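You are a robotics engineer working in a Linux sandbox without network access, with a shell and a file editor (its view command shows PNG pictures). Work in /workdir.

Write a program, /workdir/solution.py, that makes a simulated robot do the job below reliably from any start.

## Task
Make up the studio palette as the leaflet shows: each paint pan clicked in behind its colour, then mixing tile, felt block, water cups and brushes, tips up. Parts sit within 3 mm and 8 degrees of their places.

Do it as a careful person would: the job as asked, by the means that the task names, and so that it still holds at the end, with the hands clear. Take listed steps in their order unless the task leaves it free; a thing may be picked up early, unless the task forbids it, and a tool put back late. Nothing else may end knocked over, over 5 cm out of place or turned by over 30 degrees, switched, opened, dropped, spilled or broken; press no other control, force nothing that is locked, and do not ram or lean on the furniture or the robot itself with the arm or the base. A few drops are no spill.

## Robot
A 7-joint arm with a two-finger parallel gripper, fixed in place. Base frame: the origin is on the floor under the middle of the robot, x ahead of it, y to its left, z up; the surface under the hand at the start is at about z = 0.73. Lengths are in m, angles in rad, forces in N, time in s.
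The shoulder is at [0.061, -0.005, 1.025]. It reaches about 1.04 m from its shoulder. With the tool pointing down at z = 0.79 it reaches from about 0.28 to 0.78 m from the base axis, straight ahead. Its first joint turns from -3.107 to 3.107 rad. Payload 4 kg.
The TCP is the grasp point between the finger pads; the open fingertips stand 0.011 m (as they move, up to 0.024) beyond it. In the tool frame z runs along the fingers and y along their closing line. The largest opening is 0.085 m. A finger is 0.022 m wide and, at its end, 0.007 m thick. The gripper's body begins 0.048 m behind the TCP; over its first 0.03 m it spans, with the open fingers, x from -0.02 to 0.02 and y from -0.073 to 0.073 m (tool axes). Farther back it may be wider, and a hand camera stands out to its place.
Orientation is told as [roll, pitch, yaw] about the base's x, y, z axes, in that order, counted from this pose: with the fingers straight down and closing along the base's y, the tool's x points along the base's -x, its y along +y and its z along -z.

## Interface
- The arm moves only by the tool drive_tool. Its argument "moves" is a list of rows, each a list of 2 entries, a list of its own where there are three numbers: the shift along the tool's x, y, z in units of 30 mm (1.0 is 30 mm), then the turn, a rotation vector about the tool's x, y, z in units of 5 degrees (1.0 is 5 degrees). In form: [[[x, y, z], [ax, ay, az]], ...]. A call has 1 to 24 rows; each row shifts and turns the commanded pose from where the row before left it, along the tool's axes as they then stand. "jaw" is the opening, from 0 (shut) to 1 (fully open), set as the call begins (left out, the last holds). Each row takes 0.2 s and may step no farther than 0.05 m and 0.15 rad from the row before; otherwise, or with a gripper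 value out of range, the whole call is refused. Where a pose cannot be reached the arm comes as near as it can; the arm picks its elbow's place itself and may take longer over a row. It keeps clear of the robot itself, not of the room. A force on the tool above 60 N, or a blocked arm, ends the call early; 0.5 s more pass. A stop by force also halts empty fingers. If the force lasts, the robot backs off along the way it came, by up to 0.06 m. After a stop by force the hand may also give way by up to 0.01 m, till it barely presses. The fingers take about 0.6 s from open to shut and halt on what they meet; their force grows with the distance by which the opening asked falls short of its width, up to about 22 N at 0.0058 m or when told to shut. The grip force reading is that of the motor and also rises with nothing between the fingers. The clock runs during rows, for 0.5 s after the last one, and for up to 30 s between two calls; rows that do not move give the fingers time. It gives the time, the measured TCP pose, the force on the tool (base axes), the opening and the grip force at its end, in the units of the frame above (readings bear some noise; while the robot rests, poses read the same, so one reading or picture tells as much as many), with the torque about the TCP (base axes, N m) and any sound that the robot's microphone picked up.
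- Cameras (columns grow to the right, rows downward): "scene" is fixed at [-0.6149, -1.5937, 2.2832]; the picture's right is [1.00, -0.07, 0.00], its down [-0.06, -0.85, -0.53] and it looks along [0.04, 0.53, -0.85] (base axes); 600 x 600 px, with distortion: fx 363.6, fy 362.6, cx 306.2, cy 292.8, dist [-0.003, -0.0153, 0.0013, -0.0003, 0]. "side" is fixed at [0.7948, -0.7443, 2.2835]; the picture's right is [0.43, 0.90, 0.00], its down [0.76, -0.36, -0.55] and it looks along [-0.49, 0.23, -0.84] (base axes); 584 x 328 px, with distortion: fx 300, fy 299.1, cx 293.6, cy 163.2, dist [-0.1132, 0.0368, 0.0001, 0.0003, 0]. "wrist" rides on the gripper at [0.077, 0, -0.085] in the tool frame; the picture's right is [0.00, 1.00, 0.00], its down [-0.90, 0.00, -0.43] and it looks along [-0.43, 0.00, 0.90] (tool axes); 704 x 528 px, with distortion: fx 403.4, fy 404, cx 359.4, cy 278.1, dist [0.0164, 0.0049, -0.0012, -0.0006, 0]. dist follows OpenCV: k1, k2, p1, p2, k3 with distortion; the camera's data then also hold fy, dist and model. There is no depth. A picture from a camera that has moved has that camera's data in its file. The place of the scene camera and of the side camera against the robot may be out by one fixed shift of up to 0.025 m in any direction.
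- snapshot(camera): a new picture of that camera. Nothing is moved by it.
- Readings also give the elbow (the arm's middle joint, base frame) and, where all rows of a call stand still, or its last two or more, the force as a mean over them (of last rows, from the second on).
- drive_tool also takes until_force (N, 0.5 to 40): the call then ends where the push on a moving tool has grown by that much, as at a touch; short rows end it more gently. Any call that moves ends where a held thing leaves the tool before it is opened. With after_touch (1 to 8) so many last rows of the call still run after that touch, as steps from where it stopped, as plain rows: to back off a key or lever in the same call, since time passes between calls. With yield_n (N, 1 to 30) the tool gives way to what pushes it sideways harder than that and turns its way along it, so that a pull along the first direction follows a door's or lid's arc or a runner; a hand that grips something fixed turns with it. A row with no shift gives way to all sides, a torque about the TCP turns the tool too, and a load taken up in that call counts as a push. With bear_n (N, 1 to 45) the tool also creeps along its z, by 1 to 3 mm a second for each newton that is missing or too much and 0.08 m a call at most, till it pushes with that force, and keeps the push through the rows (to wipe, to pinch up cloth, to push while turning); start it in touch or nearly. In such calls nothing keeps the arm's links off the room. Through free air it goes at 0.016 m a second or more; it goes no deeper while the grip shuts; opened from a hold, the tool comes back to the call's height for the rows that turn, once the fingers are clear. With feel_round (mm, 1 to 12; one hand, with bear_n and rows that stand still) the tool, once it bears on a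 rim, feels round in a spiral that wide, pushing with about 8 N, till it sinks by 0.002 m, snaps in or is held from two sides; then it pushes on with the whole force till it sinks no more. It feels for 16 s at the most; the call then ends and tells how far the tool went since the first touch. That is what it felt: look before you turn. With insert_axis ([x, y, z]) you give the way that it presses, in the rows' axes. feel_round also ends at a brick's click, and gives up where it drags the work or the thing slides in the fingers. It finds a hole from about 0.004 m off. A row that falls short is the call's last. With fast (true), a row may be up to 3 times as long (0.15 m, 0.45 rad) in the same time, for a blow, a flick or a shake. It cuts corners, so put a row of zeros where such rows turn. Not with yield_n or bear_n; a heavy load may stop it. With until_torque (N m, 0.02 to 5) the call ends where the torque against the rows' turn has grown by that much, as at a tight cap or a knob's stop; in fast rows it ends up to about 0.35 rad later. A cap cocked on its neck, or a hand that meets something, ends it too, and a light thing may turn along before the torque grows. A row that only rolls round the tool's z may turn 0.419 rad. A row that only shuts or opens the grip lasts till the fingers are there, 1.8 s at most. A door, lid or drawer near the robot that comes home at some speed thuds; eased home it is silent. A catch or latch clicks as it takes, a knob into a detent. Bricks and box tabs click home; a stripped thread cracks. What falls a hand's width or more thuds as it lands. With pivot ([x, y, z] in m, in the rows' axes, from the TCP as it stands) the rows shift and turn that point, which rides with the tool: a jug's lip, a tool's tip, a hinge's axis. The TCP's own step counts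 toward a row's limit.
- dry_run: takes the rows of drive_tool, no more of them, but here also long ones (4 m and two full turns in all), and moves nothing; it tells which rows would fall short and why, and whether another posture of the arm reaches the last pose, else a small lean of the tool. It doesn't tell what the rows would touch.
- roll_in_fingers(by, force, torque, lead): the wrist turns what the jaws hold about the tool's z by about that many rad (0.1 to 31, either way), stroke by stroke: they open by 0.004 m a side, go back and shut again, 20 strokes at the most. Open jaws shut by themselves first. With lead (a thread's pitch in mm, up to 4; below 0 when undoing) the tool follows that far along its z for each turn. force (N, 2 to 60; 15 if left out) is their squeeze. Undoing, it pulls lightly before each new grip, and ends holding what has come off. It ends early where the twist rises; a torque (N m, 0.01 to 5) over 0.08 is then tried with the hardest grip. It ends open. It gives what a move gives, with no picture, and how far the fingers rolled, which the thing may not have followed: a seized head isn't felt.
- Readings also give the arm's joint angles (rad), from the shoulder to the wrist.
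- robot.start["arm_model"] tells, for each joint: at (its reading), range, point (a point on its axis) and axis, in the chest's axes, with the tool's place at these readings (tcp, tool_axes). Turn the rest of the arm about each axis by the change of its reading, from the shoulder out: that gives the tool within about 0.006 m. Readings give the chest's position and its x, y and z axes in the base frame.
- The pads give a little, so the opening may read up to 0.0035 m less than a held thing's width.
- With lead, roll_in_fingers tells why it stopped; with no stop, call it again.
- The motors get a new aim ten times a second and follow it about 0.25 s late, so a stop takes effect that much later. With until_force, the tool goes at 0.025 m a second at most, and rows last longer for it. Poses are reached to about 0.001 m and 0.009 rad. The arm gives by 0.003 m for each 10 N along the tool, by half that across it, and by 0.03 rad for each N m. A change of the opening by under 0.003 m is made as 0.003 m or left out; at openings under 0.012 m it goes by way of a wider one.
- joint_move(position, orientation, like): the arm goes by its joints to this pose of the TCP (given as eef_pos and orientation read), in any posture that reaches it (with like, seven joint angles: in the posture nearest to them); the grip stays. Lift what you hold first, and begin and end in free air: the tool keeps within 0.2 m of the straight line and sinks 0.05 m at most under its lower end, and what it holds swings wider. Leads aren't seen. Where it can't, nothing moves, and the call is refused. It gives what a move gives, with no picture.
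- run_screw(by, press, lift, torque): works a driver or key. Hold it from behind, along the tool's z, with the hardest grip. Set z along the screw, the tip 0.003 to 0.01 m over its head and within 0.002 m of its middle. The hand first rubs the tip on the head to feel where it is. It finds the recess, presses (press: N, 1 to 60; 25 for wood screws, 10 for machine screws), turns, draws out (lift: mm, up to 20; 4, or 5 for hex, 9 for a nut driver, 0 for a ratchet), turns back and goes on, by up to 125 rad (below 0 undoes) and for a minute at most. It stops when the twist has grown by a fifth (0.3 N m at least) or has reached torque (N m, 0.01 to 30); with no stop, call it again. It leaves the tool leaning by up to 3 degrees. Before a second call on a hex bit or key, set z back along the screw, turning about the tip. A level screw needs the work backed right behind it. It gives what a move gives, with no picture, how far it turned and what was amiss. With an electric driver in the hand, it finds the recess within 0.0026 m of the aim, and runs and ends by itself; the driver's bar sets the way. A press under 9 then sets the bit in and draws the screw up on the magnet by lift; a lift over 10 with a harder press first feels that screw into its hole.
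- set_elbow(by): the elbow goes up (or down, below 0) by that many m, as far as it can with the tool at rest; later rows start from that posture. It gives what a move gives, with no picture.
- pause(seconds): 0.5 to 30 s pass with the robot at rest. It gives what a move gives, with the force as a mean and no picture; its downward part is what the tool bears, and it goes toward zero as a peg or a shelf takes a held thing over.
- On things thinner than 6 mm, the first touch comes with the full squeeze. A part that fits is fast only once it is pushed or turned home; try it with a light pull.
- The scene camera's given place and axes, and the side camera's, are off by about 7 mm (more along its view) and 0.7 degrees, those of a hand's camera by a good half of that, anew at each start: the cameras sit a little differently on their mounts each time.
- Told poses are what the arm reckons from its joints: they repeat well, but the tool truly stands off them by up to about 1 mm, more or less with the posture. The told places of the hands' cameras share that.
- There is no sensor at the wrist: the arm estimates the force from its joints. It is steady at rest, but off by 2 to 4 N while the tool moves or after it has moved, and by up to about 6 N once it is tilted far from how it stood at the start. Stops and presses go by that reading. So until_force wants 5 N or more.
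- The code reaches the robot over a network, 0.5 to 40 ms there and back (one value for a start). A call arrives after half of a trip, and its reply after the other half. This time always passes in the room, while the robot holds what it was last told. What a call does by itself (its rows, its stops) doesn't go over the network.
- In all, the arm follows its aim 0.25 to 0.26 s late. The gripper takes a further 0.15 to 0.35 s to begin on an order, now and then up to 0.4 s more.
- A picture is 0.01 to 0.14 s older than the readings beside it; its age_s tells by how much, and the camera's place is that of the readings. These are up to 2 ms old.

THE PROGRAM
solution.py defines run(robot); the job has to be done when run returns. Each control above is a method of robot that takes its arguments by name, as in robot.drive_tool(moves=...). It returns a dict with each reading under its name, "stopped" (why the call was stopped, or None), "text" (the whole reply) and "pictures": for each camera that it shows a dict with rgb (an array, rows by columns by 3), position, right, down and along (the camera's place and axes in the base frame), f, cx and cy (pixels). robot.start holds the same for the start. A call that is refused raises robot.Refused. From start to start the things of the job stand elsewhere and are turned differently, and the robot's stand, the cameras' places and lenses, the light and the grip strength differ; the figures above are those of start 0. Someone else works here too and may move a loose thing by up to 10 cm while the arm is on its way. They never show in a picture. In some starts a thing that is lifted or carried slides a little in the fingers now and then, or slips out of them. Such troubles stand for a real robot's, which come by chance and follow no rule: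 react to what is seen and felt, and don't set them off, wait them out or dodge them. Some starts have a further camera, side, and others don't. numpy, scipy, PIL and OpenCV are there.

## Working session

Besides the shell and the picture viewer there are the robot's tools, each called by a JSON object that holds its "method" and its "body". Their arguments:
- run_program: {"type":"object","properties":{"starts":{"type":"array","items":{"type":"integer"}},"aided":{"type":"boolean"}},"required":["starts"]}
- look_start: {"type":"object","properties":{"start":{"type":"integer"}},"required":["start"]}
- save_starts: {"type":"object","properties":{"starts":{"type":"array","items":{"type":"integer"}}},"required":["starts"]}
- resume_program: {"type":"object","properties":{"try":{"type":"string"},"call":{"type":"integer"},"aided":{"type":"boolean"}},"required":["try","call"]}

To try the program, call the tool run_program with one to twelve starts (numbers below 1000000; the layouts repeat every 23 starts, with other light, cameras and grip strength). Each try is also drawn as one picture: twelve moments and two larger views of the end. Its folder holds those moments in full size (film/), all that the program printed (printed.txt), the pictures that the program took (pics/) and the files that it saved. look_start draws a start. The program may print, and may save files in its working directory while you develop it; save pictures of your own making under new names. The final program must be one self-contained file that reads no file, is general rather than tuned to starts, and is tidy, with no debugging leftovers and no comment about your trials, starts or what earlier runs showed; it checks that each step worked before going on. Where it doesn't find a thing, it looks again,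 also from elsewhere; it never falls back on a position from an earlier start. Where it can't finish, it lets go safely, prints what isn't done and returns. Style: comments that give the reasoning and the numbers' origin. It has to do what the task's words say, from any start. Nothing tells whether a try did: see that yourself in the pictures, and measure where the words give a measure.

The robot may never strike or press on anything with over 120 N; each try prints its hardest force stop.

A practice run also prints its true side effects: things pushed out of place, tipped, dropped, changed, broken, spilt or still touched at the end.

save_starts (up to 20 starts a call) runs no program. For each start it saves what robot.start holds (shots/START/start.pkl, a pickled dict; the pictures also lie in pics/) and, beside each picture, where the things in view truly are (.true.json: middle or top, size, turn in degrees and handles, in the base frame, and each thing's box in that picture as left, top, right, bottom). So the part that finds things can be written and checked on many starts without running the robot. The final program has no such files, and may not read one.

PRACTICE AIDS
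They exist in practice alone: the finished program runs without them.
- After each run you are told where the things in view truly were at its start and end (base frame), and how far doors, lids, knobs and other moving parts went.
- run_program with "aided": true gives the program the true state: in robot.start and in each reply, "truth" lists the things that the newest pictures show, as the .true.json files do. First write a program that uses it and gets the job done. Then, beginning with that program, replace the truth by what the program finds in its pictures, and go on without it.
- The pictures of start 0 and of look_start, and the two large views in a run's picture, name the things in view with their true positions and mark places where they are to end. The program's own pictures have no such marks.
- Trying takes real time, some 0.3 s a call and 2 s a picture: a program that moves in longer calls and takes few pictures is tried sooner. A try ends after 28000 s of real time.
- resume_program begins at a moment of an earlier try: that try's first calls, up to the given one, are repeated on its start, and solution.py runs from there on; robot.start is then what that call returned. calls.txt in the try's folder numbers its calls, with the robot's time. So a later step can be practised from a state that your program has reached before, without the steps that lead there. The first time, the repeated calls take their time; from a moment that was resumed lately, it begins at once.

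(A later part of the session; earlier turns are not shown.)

View /workdir/v/a.png

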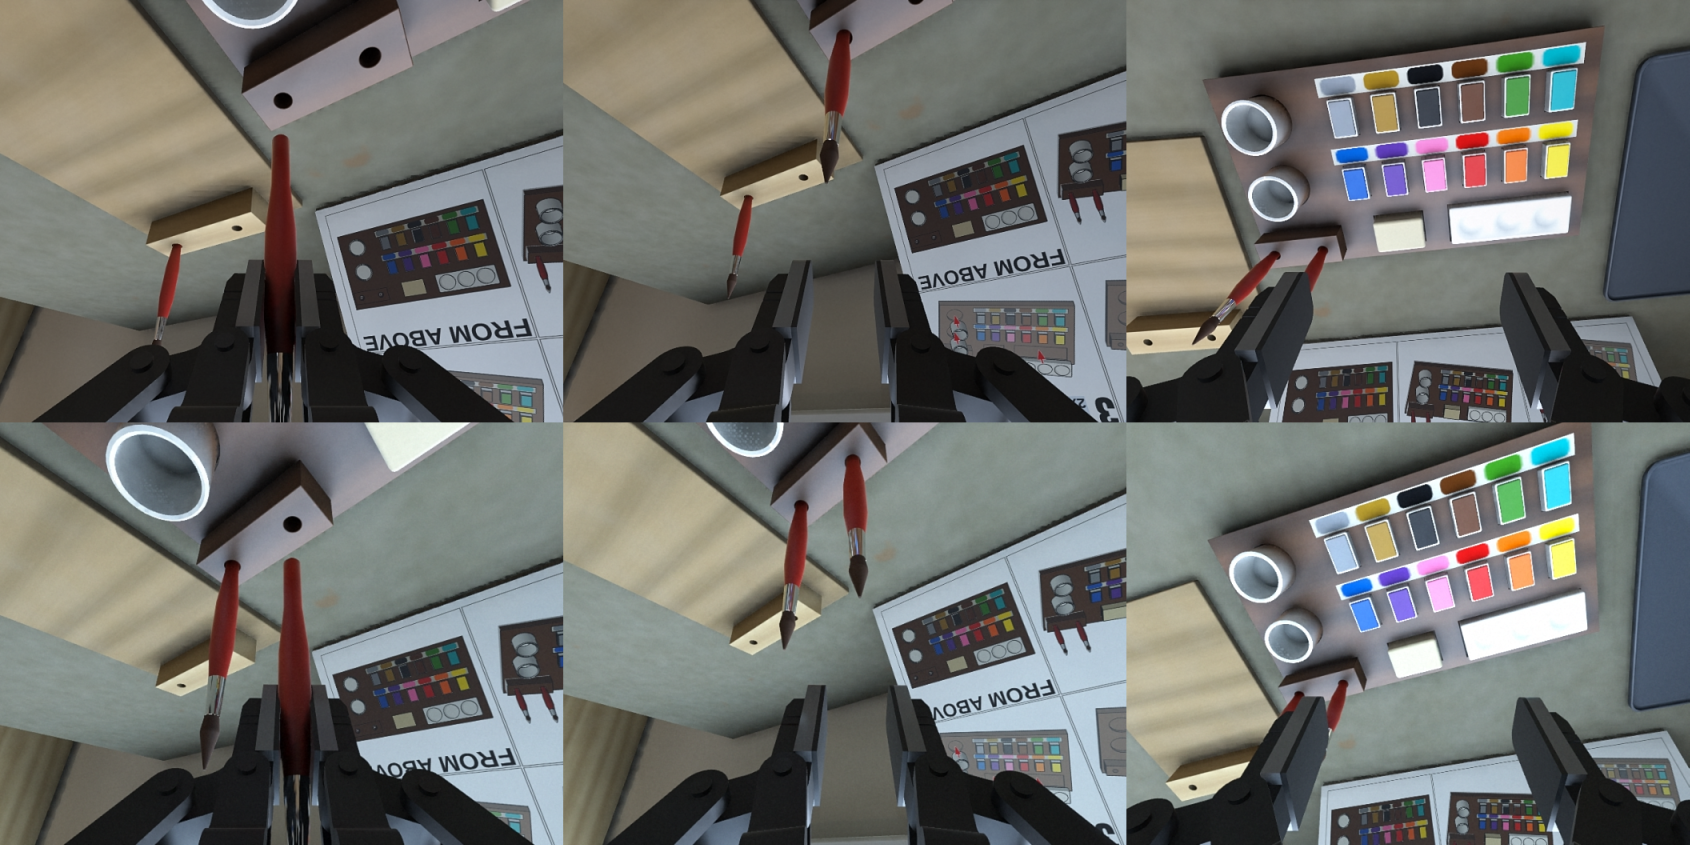

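```bash
cd /workdir && wc -l src/*.py && cat src/a_geom.py src/b_shapes.py src/c_kit.py
```

```text
   93 src/a_geom.py
   69 src/b_shapes.py
  217 src/c_kit.py
  161 src/d_view.py
   57 src/e_find.py
  104 src/f_arm.py
  327 src/g_bench.py
  226 src/h_job.py
 1254 total
import itertools
from dataclasses import dataclass

import cv2
import numpy as np
from scipy.ndimage import gaussian_filter1d, maximum_filter
from scipy.optimize import least_squares, linear_sum_assignment
from scipy.spatial.transform import Rotation

MM = 1e-3
DEG = np.pi / 180
UP = np.array([0.0, 0.0, 1.0])
inv = np.linalg.inv
norm = np.linalg.norm


class Trouble(Exception):
    """A step did not work; the message says what was seen or felt."""


# ---------------------------------------------------------------------------
# Poses are 4 x 4 matrices.

def pose(place=(0, 0, 0), turn=(0, 0, 0)):
    """The pose at a place, turned by a rotation vector."""
    frame = np.eye(4)
    frame[:3, :3] = Rotation.from_rotvec(turn).as_matrix()
    frame[:3, 3] = place
    return frame


def level_pose(place, yaw=0.0):
    return pose(place, UP * yaw)


def shifted(frame, shift):
    """The pose shifted along the base's axes."""
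    return pose(shift) @ frame


def turned_about(frame, point, turn):
    """The pose turned about a point by a rotation vector in the base's axes."""
    return pose(point, turn) @ pose(-point) @ frame


def at_height(frame, z):
    return shifted(frame, UP * (z - frame[2, 3]))


def nudged(frame, step):
    """The pose after a shift and a turn along its own axes (six numbers)."""
    return frame @ pose(step[:3], step[3:])


def step_between(a, b):
    """The six numbers that nudge pose a into pose b."""
    change = inv(a) @ b
    return np.r_[change[:3, 3], Rotation.from_matrix(change[:3, :3]).as_rotvec()]


def between(a, b, share):
    """A pose on the straight way from a to b."""
    return nudged(a, share * step_between(a, b))


def put(frame, points):
    return np.asarray(points) @ frame[:3, :3].T + frame[:3, 3]


def yaw_of(frame):
    return np.arctan2(frame[1, 0], frame[0, 0])


def bearing_of(place):
    return float(np.arctan2(place[1], place[0]))


def tilt_of(frame):
    return np.arccos(np.clip(frame[2, 2], -1, 1))


def wrap(angle, period=2 * np.pi):
    return (angle + period / 2) % period - period / 2


def unit(vectors):
    return vectors / np.maximum(norm(vectors, axis=-1, keepdims=True), 1e-12)


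def box_corners(low, high):
    return np.array(list(itertools.product(*zip(low, high))))


# ---------------------------------------------------------------------------
# Outlines. A shape, as the camera sees it, is a table with one row for each sample of an edge:
# its place, its direction, the way to the inside, and how the inside differs from the outside.

BRIGHT, DARK, RED, ANY = range(4)
PLACE, ALONG, INWARD, CONTRAST = slice(0, 3), slice(3, 6), slice(6, 9), 9


def edge_rows(places, along, inward, contrast):
    rows = np.zeros((len(places), 10))
    rows[:, PLACE], rows[:, ALONG], rows[:, INWARD] = places, along, inward
    rows[:, CONTRAST] = contrast
    return rows


def rectangle(middle, size, contrast, pitch, corner):
    """The four sides of a level rectangle, sampled every `pitch` and `corner` short of the ends."""
    sides = []
    for along, across in ((0, 1), (1, 0)):
        half = size[along] / 2 - corner
        steps = np.linspace(-half, half, max(2, round(2 * half / pitch) + 1))
        for side in (-1, 1):
            outward = side * np.eye(3)[across]
            places = middle + np.outer(steps, np.eye(3)[along]) + outward * size[across] / 2
            sides.append(edge_rows(places, np.eye(3)[along], -outward, contrast))
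    return np.vstack(sides)


def circle(middle, radius, contrast, count):
    angles = np.arange(count) * 2 * np.pi / count
    outward = np.c_[np.cos(angles), np.sin(angles), np.zeros(count)]
    return edge_rows(middle + radius * outward, np.cross(UP, outward), -outward, contrast)


def facing(rows, eye):
    """The samples whose outer side is turned to the eye."""
    return rows[np.sum((eye - rows[:, PLACE]) * rows[:, INWARD], axis=1) < 0]


def box_silhouette(size, radius, eye, contrast, pitch):
    """The outline of a box with rounded edges that stands on the origin. It is the outline of the
    box's sharp core, pushed out by the radius at right angles to the line of sight."""
    core = np.array(size) / 2 - radius
    middle = UP * size[2] / 2
    edges = []
    for axis, signs in itertools.product(range(3), itertools.product((-1, 1), repeat=2)):
        along = np.eye(3)[axis]
        quadrant = np.insert(np.array(signs, float), axis, 0)
        half = core[axis] - radius
        steps = np.linspace(-half, half, max(2, round(2 * half / pitch) + 1))
        places = middle + quadrant * core + np.outer(steps, along)
        outward = unit(np.cross(along, places[0] - eye))
        outward *= np.sign(outward @ quadrant)
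        if np.all(outward * quadrant >= 0):
            edges.append(edge_rows(places + radius * outward, along, -outward, contrast))
    return np.vstack(edges)


def lathe_silhouette(profile, eye, contrast, pitch):
    """The two sides of a thing turned about z, from its profile of (height, radius) pairs."""
    heights = np.arange(profile[0, 0], profile[-1, 0], pitch)
    radii = np.interp(heights, *profile.T)
    flare = np.gradient(radii, heights)
    sideways = unit(np.cross(UP, eye))
    return np.vstack([edge_rows(np.outer(heights, UP) + np.outer(radii, outward),
                                UP + np.outer(flare, outward), -outward, contrast)
                      for outward in (sideways, -sideways)])


# ---------------------------------------------------------------------------
# The kit. All sizes were measured on the kit itself, from several sides with the wrist camera.
# The palette's frame lies in the middle of its top face, with x to the user's right and y away
# from the user. A part's frame lies in the middle of its foot, with x along its length.

PALETTE_SIZE = np.array([310, 176, 20]) * MM
RECESS_DEPTH = 6 * MM
POCKETS = [np.array([x, y, 0]) * MM for y in (8.1, -47.9) for x in range(-125, 51, 35)]
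STRIPS = [np.array([-37.5, y, 0.3]) * MM for y in (-16, -72)]
SWATCHES = [np.array([x, y, 0.3]) * MM for y in (-16, -72) for x in range(-125, 51, 35)]
TILE_RECESS = np.array([-85, 60, 0]) * MM
FELT_RECESS = np.array([18, 60, 0]) * MM
CUP_RECESSES = [np.array([115, y, 0]) * MM for y in (6, -52)]
HOLDER_TOP, HOLDER_SIZE = np.array([112.5, 63, 22]) * MM, np.array([76, 28, 22]) * MM
BRUSH_HOLES = [np.array([x, 63, 22]) * MM for x in (135, 90)]

STRIP_EDGES = np.vstack([rectangle(middle, (210 * MM, 14 * MM), BRIGHT, 5 * MM, 2 * MM)
                         for middle in STRIPS])
SWATCH_EDGES = np.vstack([rectangle(middle, (28 * MM, 11.8 * MM), DARK, 6 * MM, 4.5 * MM)
                          for middle in SWATCHES])
HOLE_EDGES = np.vstack([circle(middle, 4.7 * MM, DARK, 16) for middle in BRUSH_HOLES])
BORDER_EDGES = np.vstack([
    rectangle(np.zeros(3), PALETTE_SIZE, ANY, 8 * MM, 4 * MM),
    rectangle(HOLDER_TOP, HOLDER_SIZE, ANY, 4 * MM, 3 * MM)])
RECESS_EDGES = np.vstack(
    [rectangle(middle, (20.9 * MM, 30.9 * MM), DARK, 6 * MM, 4 * MM) for middle in POCKETS]
    + [rectangle(TILE_RECESS, (112 * MM, 40 * MM), DARK, 6 * MM, 4 * MM),
       rectangle(FELT_RECESS, (47.9 * MM, 33.9 * MM), DARK, 6 * MM, 4 * MM)]
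    + [circle(middle, 20.75 * MM, DARK, 32) for middle in CUP_RECESSES])

# Top edges for keeping the hand clear: of the palette, and of the rack in which the brushes wait.
PALETTE_POINTS = rectangle(np.zeros(3), PALETTE_SIZE, ANY, 8 * MM, 0)[:, PLACE]
HOLDER_POINTS = rectangle(HOLDER_TOP, HOLDER_SIZE, ANY, 8 * MM, 0)[:, PLACE]
RACK_HEIGHT, RACK_PITCH = 26 * MM, 70 * MM
RACK_POINTS = rectangle(UP * RACK_HEIGHT, (120 * MM, 30 * MM), ANY, 8 * MM, 0)[:, PLACE]


def palette_outline(eye):
    """A recess's rim shows only where the dark wall under it is seen at least 3 pixels wide, and
    the brush holder hides what lies behind it."""
    sight = eye - RECESS_EDGES[:, PLACE]
    wall_angle = RECESS_DEPTH * np.sum(sight * RECESS_EDGES[:, INWARD], axis=1) / np.sum(sight ** 2, axis=1)
    rows = np.vstack([STRIP_EDGES, SWATCH_EDGES, HOLE_EDGES, BORDER_EDGES, RECESS_EDGES[wall_angle > 3 / 400]])
    hidden = np.zeros(len(rows), bool)
    for height in np.linspace(0, HOLDER_TOP[2], 4):
        crossing = rows[:, :2] + (eye[:2] - rows[:, :2]) * height / eye[2]
        hidden |= np.all(np.abs(crossing - HOLDER_TOP[:2]) < HOLDER_SIZE[:2] / 2 + MM, axis=1)
    return rows[~hidden | (rows[:, 2] > MM)]


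PAN_SHELL = np.array([29.85, 19.9, 14.6]) * MM
PAN_PAINT = np.array([27.45, 17.5, 15.7]) * MM
BRUSH_PROFILE = np.array([(2.5, 3.7), (27, 3.7), (50.3, 5.8), (77.8, 5.8), (95, 4),
                          (113, 3.3), (120, 4), (135, 0.3)]) * MM
FERRULE = 95 * MM


def pan_outline(eye):
    """A white shell, and the paint that stands a little proud of it and hides its far rim."""
    shell = box_silhouette(PAN_SHELL, 1 * MM, eye, ANY, 2 * MM)
    paint = rectangle(UP * PAN_SHELL[2], PAN_PAINT, DARK, 2 * MM, 2.5 * MM)
    slant = np.sum(unit(paint[:, PLACE] - eye) * -paint[:, INWARD], axis=1)
    return np.vstack([shell, paint[(slant < 0.35) & (eye[2] > PAN_SHELL[2])]])


def tile_outline(eye):
    return box_silhouette(TILE.size, 2.2 * MM, eye, ANY, 3 * MM)


def felt_outline(eye):
    return box_silhouette(FELT.size, 2.7 * MM, eye, ANY, 2.5 * MM)


CUP_RIM = np.vstack([circle(UP * 38 * MM, 16.9 * MM, DARK, 40), circle(UP * 38 * MM, 20.1 * MM, BRIGHT, 40)])


def cup_outline(eye):
    foot = facing(circle(np.zeros(3), 19.3 * MM, ANY, 48), eye)
    wall = lathe_silhouette(np.array([(3, 19.3), (30, 19.9)]) * MM, eye, ANY, 3 * MM)
    return np.vstack([CUP_RIM, foot, wall])


def brush_outline(eye):
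    """The red handle with both its ends, and the bristles; the ferrule only mirrors the room."""
    toward = unit(eye * [1, 1, 0])
    sides = lathe_silhouette(BRUSH_PROFILE, eye, RED, 2.5 * MM)
    bristles = sides[sides[:, 2] > 115 * MM]
    bristles[:, CONTRAST] = ANY
    ends = []
    for height, radius, inward in ((1.5 * MM, 3.7 * MM, UP), (FERRULE, 4 * MM, -UP)):
        ring = circle(UP * height, radius, RED, 36)
        ring = ring[ring[:, INWARD] @ toward < -0.7]
        ring[:, INWARD] = inward
        ends.append(ring)
    return np.vstack([sides[sides[:, 2] < FERRULE - MM], bristles, *ends])


@dataclass(eq=False)
class Kind:
    name: str
    size: np.ndarray        # length, width between the fingers, height
    outline: callable
    face: np.ndarray        # the flat pattern on its top by which it is searched for
    sure: float             # search score plus agreement that no look-alike on the desk reaches
    round: bool
    depth: float            # how deep it goes into the palette
    tips: float             # how high above its foot the fingers end
    pad: float              # how far up the pads its axis crosses their middle
    leans: tuple            # the hand's leans to choose from, in degrees

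    def corners(self):
        return box_corners(self.size * [-0.5, -0.5, 0], self.size * [0.5, 0.5, 1])

    def box(self):
        return self.corners()[None, [0, -1]]

    def grasp(self, lean):
        """The tool's pose in the part's frame. A leaning finger's corner dips, so it ends higher."""
        tip = (self.pad * np.sin(lean), 0, self.tips + FINGER_WIDTH / 2 * abs(np.sin(lean)))
        return hand_pose(tip, 0, lean) @ pose((0, 0, -finger_reach(self.size[1])))

    def turns(self):
        """The turns about z that leave it looking the same."""
        return [pose(turn=UP * angle * DEG) for angle in range(0, 360, 10 if self.round else 180)]

    def rise(self):
        """The lift from the grasp that brings the fingers 28 mm over its top."""
        return UP * (self.size[2] - self.tips + 28 * MM)

    def points(self):
        """Points all round its sides, for keeping the hand off it."""
        ring = (circle(np.zeros(3), self.size[0] / 2, ANY, 12) if self.round
                else rectangle(np.zeros(3), self.size, ANY, 8 * MM, 0))[:, PLACE]
        heights = np.linspace(0, self.size[2], 2 + int(self.size[2] / (12 * MM)))
        return np.vstack([ring + UP * height for height in heights])


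def top_face(length, width, contrast=BRIGHT):
    return rectangle(np.zeros(3), (length * MM, width * MM), contrast, 2 * MM, 2.5 * MM)


# The fingers end 1.5 mm above the palette when a flat part is home. The brush is taken by the
# thick of its handle with a leaning hand, which lets its bristles pass in front of the palm.
PAN = Kind("paint pan", np.array([30, 20, 16]) * MM, pan_outline,
           np.vstack([top_face(30.5, 20.5), top_face(27, 17, DARK)]), sure=1.1,
           round=False, depth=RECESS_DEPTH, tips=7.5 * MM, pad=4 * MM, leans=(0, 8, 14, 20))
TILE = Kind("mixing tile", np.array([110, 37.9, 16.2]) * MM, tile_outline, top_face(109, 37), sure=1.48,
            round=False, depth=RECESS_DEPTH, tips=7.5 * MM, pad=4 * MM, leans=(0, 10))
FELT = Kind("felt block", np.array([45.9, 31.85, 21.85]) * MM, felt_outline, top_face(44.5, 30.5), sure=1.6,
            round=False, depth=RECESS_DEPTH, tips=8.5 * MM, pad=7 * MM, leans=(0, 10, 20))
CUP = Kind("water cup", np.array([40, 40, 38]) * MM, cup_outline, CUP_RIM, sure=1.1,
           round=True, depth=RECESS_DEPTH, tips=17 * MM, pad=10 * MM, leans=(0, 10, 20))
BRUSH = Kind("brush", np.array([12, 12, 135]) * MM, brush_outline, None, sure=0.75,
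             round=True, depth=22 * MM, tips=59 * MM, pad=24 * MM, leans=(32, 38))


def above(outline, height):
    """The outline of a part that stands this deep in a hole."""
    def rest(eye):
        rows = outline(eye)
        return rows[rows[:, 2] > height]
    return rest


# ---------------------------------------------------------------------------
# The hand

FINGER_WIDTH = 22 * MM


def hand_pose(place, yaw=0.0, lean=0.0):
    """Fingers down and closing across the heading `yaw`; a lean swings them toward that heading."""
    return level_pose(place, yaw) @ pose(turn=(0, np.pi - lean, 0))


def heading_of(tool):
    """The hand's yaw, counted so that it stays clear of the last joint's end (a little above 0)."""
    return wrap(np.arctan2(-tool[0, 1], tool[1, 1]) + 90 * DEG) - 90 * DEG


def halfway_between(start, goal):
    """The tool's pose halfway, turning the way round that the last joint allows."""
    half_turn = level_pose((0, 0, 0), (heading_of(goal) - heading_of(start)) / 2)
    halfway = between(half_turn @ start, inv(half_turn) @ goal, 0.5)
    halfway[:3, 3] = (start[:3, 3] + goal[:3, 3]) / 2
    return halfway


def finger_reach(opening):
    """How far the fingertips stand beyond the TCP; they swing back as they open (found by touch)."""
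    return np.interp(opening, np.array([0, 20, 40, 60, 85]) * MM, np.array([24, 24.2, 22.5, 19, 11]) * MM)


def finger_boxes(opening):
    """Both fingers as boxes in the tool frame: the pad, its carrier, and the links above."""
    tip, inner = finger_reach(opening), opening / 2
    right = [((-11, 0, -38), (11, 7.5, 0)), ((-11, 0, -38), (11, 12, -12)),
             ((-14, 0, -55), (14, 19, -28)), ((-20, 0, -75), (20, 38, -45))]
    right = np.array(right) * MM + [0, inner, tip]
    left = np.sort(right * [1, -1, 1], axis=1)
    return np.vstack([right, left])


def hand_boxes(opening):
    """The fingers, the palm as told, and a generous allowance for the wrist and the camera."""
    span = opening / 2 / MM + 38
    body = [((-20, -span, -78), (20, span, -48)), ((-42, -42, -300), (42, 42, -78)),
            ((20, -45, -125), (100, 45, -75))]
    return np.vstack([finger_boxes(opening), np.array(body) * MM])


def clearance(frame, boxes, points):
    """The least distance from the points to boxes that ride on a pose."""
    local = put(inv(frame), points)[:, None]
    return norm(np.maximum(np.maximum(boxes[:, 0] - local, local - boxes[:, 1]), 0), axis=2).min()
```

```bash
cd /workdir && cat src/d_view.py src/e_find.py
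```

```text
# ---------------------------------------------------------------------------
# Seeing

class View:
    """One picture of the wrist camera. `mount` corrects the camera's told pose."""

    def __init__(self, picture, mount, tool, opening):
        self.rgb = picture["rgb"].astype(np.float32)
        self.focal = np.array([picture["f"], picture.get("fy", picture["f"])])
        self.centre = np.array([picture["cx"], picture["cy"]])
        self.distortion = picture.get("dist", np.zeros(5))
        axes = np.stack([picture["right"], picture["down"], picture["along"]], axis=1)
        self.told = pose(picture["position"], Rotation.from_matrix(axes).as_rotvec())
        self.camera = self.told @ mount
        self.tool = tool
        # Every paint, the woods and the desk lack at least one primary, so the weakest channel
        # sets white things off from all of them. Redness is a ratio, which shade leaves alone.
        self.whiteness = self.rgb.min(axis=2)
        self.redness = np.log((self.rgb[..., 0] + 15) / (self.rgb[..., 1] + 15))
        self.layers = np.dstack([self.whiteness, 100 * self.redness])
        self.hand = [put(tool, box_corners(low, high)) for low, high in finger_boxes(opening)]

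    def project(self, points):
        seen = put(inv(self.camera), points)
        x, y = np.moveaxis(seen[..., :2] / np.maximum(seen[..., 2:], 5 * MM), -1, 0)
        k1, k2, p1, p2, k3 = self.distortion
        r2 = np.minimum(x * x + y * y, 4.0)
        gain = 1 + r2 * (k1 + r2 * (k2 + r2 * k3))
        bent = [x * gain + 2 * p1 * x * y + p2 * (r2 + 2 * x * x),
                y * gain + 2 * p2 * x * y + p1 * (r2 + 2 * y * y)]
        return np.stack(bent, axis=-1) * self.focal + self.centre

    def point_at(self, pixel, z):
        """Where a pixel's ray meets the height z (the slight distortion is left out)."""
        ray = self.camera[:3, :3] @ np.r_[(pixel - self.centre) / self.focal, 1]
        return self.camera[:3, 3] + ray * (z - self.camera[2, 3]) / min(ray[2], -0.05)

    def eye_in(self, frame):
        return put(inv(frame), self.camera[:3, 3])

    @staticmethod
    def sample(image, pixels, border=cv2.BORDER_REPLICATE):
        return cv2.remap(image, pixels.astype(np.float32), None, cv2.INTER_LINEAR, borderMode=border)

    def open_area(self, bodies):
        """1 where the picture is clear of its border and of these bodies (sets of corners)."""
        area = np.zeros(self.whiteness.shape, np.float32)
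        area[1:-1, 1:-1] = 1
        for corners in bodies:
            pixels = np.clip(self.project(corners), -3000, 3000).astype(np.int32)
            cv2.fillConvexPoly(area, cv2.convexHull(pixels), 0)
        return cv2.erode(area, np.ones((7, 7), np.uint8))

    def colour(self, frame, size):
        """The median colour of a rectangle about a pose's origin."""
        x, y = np.meshgrid(*(np.linspace(-side / 2, side / 2, 9) for side in size))
        pixels = self.project(put(frame, np.dstack([x, y, 0 * x])))
        return np.median(self.sample(self.rgb, pixels), axis=(0, 1))

    def find_edges(self, frame, rows, reach, area):
        """Looks `reach` pixels to both sides of each sample of an outline for its edge. Gives the
        samples that are in view, their normals in the picture, the pixels where the edges lie,
        and which of them were found."""
        pixels = self.project(put(frame, rows[:, PLACE]))
        rows = rows[self.sample(area, pixels[None], cv2.BORDER_CONSTANT)[0] > 0.99]
        if not len(rows):
            return rows, np.zeros((0, 2)), np.zeros((0, 2)), np.zeros(0, bool)
        pixels, along, inward = (self.project(put(frame, rows[:, PLACE] + 0.1 * MM * way))
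                                 for way in (0, rows[:, ALONG], rows[:, INWARD]))
        along = unit(along - pixels)
        normals = along[:, ::-1] * [-1, 1]
        normals *= np.sign(np.sum(normals * (inward - pixels), axis=1))[:, None]

        # Four parallel scans are averaged against the grain; slopes are in levels per pixel.
        offsets = np.arange(-reach - 2.5, reach + 2.6, 0.5)
        scans = [pixels[:, None] + offsets[:, None] * normals[:, None] + beside * along[:, None]
                 for beside in (-1.5, -0.5, 0.5, 1.5)]
        profiles = np.mean([np.dstack([self.sample(self.layers, scan), self.sample(self.rgb, scan)])
                            for scan in scans], axis=0)
        slopes = 2 * gaussian_filter1d(profiles, 1.5, axis=1, order=1)
        kinds = [slopes[..., 0], -slopes[..., 0], slopes[..., 1], norm(slopes[..., 2:], axis=2) / 1.7]
        strength = np.choose(rows[:, CONTRAST].astype(int)[:, None], kinds)[:, 4:-4]
        offsets = offsets[5:-5]

        before, here, after = strength[:, :-2], strength[:, 1:-1], strength[:, 2:]
        peaks = (here >= before) & (here > after) & (here > 2.5)
        merit = peaks * np.sqrt(np.abs(here)) * np.exp(-0.5 * (offsets / reach) ** 2)
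        best = np.arange(len(rows)), merit.argmax(axis=1)
        bend = np.minimum(before[best] - 2 * here[best] + after[best], -1e-6)
        found = offsets[best[1]] + 0.25 * (before[best] - after[best]) / bend
        return rows, normals, pixels + found[:, None] * normals, peaks[best]


@dataclass
class Fit:
    frame: np.ndarray
    agreement: float    # share of the outline in view that lies within a pixel of an edge
    in_view: float      # share of the outline that is in view


def fit_outline(view, outline, guess, doubt, bodies=(), reach=6.0, start=None):
    """Fits a pose so that outline(eye) lies on the picture's edges. `doubt` holds six standard
    deviations of the guess, along and about its axes; `bodies` hide what lies behind them."""
    area = view.open_area(bodies)
    step = np.zeros(6) if start is None else step_between(guess, start)
    for span in np.maximum(np.round(2 * reach * 0.65 ** np.arange(6)) / 2, 2.0):
        frame = nudged(guess, step)
        rows, normals, edges, found = view.find_edges(frame, outline(view.eye_in(frame)), span, area)
        if found.sum() < 6:
            return Fit(guess, 0.0, 0.0)

        def misses(trial):
            pixels = view.project(put(nudged(guess, trial), rows[:, PLACE]))
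            return np.sum((pixels - edges) * normals, axis=1)

        slopes = np.stack([misses(step + change) - misses(step) for change in 1e-5 * np.eye(6)], 1) / 1e-5
        for _ in range(4):
            # Edges are good to 0.3 pixel, but neighbours err alike, so each counts as 0.7.
            miss = misses(step)
            weighted = slopes.T * found / (1 + (miss / (0.3 * span)) ** 2) / 0.7 ** 2
            step = step - np.linalg.solve(weighted @ slopes + np.diag(doubt ** -2.0),
                                          weighted @ miss + step / doubt ** 2)
    frame = nudged(guess, step)
    return Fit(frame, np.mean(found / (1 + misses(step) ** 4)),
               len(rows) / len(outline(view.eye_in(frame))))


def search_plane(view, rows, z, yaws, cell, count):
    """Rough poses at which a flat pattern of BRIGHT and DARK edges shows at the height z. The
    picture is redrawn as a map of that plane, and its slopes, all cut to about the same strength,
    are correlated with the pattern at each yaw."""
    height, width = view.whiteness.shape
    spread = np.array([view.point_at(corner, z) for corner in box_corners((0, 0), (width, height))])
    below = view.camera[:2, 3]
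    low = np.maximum(spread.min(axis=0)[:2], below - 0.3)
    high = np.minimum(spread.max(axis=0)[:2], below + 0.3)
    x, y = np.meshgrid(np.arange(low[0], high[0], cell), np.arange(low[1], high[1], cell))
    pixels = view.project(np.dstack([x, y, np.full_like(x, z)]))
    chart = cv2.GaussianBlur(np.log(view.sample(view.whiteness, pixels) + 20), (0, 0), 0.8)
    slopes = np.array(np.gradient(chart))[::-1]
    slopes *= view.sample(view.open_area(view.hand), pixels, cv2.BORDER_CONSTANT)
    slopes /= norm(slopes, axis=0) + 0.03

    half = int(norm(rows[:, :2], axis=1).max() / cell) + 3
    sign = np.where(rows[:, CONTRAST] == DARK, -1, 1) / len(rows)
    best, best_yaw = np.zeros(chart.shape), np.zeros(chart.shape)
    for yaw in yaws:
        turn = level_pose((0, 0, 0), yaw)
        column, row = (np.round(put(turn, rows[:, PLACE])[:, :2] / cell).astype(int) + half).T
        score = 0
        for slope, inward in zip(slopes, put(turn, rows[:, INWARD]).T):
            kernel = np.zeros((2 * half + 1,) * 2, np.float32)
            np.add.at(kernel, (row, column), sign * inward)
            score = score + cv2.filter2D(slope, -1, kernel, borderType=cv2.BORDER_CONSTANT)
        best_yaw[score > best] = yaw
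        best = np.maximum(best, score)
    peaks = np.argwhere((best == maximum_filter(best, int(12 * MM / cell))) & (best > 0.12))
    peaks = sorted(map(tuple, peaks), key=lambda peak: -best[peak])[:count]
    return [(level_pose((x[peak], y[peak], z), best_yaw[peak]), best[peak]) for peak in peaks]


# ---------------------------------------------------------------------------
# Finding things in one picture

def doubts(sideways, height, tilt, yaw):
    """Standard deviations for fit_outline, from millimetres and degrees."""
    return np.array([sideways * MM, sideways * MM, height * MM, tilt * DEG, tilt * DEG, yaw * DEG])


def brush_guesses(view, floor):
    """A pose for each long red streak. An upright brush points away from the spot under the camera,
    so the streak's outer end is the edge of its ferrule."""
    red = cv2.GaussianBlur(view.redness, (0, 0), 1.0) > 0.45
    _, labels, stats, _ = cv2.connectedComponentsWithStats(red.astype(np.uint8))
    for label in 1 + np.flatnonzero(stats[1:, cv2.CC_STAT_AREA] > 150):
        pixels = np.argwhere(labels == label)[:, ::-1].astype(float)
        middle = pixels.mean(axis=0)
        _, spread, (axis, _) = np.linalg.svd(pixels - middle, full_matrices=False)
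        if spread[0] > 2 * spread[1]:
            ends = [middle + axis * length for length in np.percentile((pixels - middle) @ axis, (0.3, 99.7))]
            tops = [view.point_at(end, floor + FERRULE) for end in ends]
            top = max(tops, key=lambda point: norm(point - view.camera[:3, 3]))
            yield level_pose(top - UP * FERRULE), 0.0


def guesses(view, kind, floor):
    """Rough poses, with their search scores, of upright parts that stand at about this height."""
    if kind is BRUSH:
        return list(brush_guesses(view, floor))
    yaws = [0.0] if kind.round else np.arange(-np.pi / 2, np.pi / 2, 2.5 * MM / kind.size[0])
    cell = 1 * MM if kind.size[0] < 42 * MM else 2 * MM
    tops = search_plane(view, kind.face, floor + kind.size[2], yaws, cell, 24 if kind is PAN else 5)
    return [(at_height(top, floor), score) for top, score in tops]


def loose_outline(kind):
    """What shows of a part that waits to be taken."""
    return above(brush_outline, RACK_HEIGHT + 2 * MM) if kind is BRUSH else kind.outline


def fit_standing(view, kind, guess, floor, bodies):
    """Fits an upright part on a floor, beginning where the guess's line of sight meets that floor."""
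    sight = put(guess, UP * kind.size[2] * 0.7) - view.camera[:3, 3]
    start = level_pose(guess[:3, 3] + sight * (floor - guess[2, 3]) / sight[2], yaw_of(guess))
    return fit_outline(view, loose_outline(kind), start, doubts(4, 0.3, 0.2, 4), bodies, reach=4)


def tone(colour):
    """A colour as three numbers whose distances compare paints. Logarithms make the light's colour
    a mere offset, and brightness, which varies over the desk, counts half."""
    levels = np.log(colour + 30)
    return levels - 0.5 * levels.mean()


def top_tone(view, kind, frame):
    return tone(view.colour(frame @ pose(UP * kind.size[2]), 0.6 * kind.size[:2]))
```

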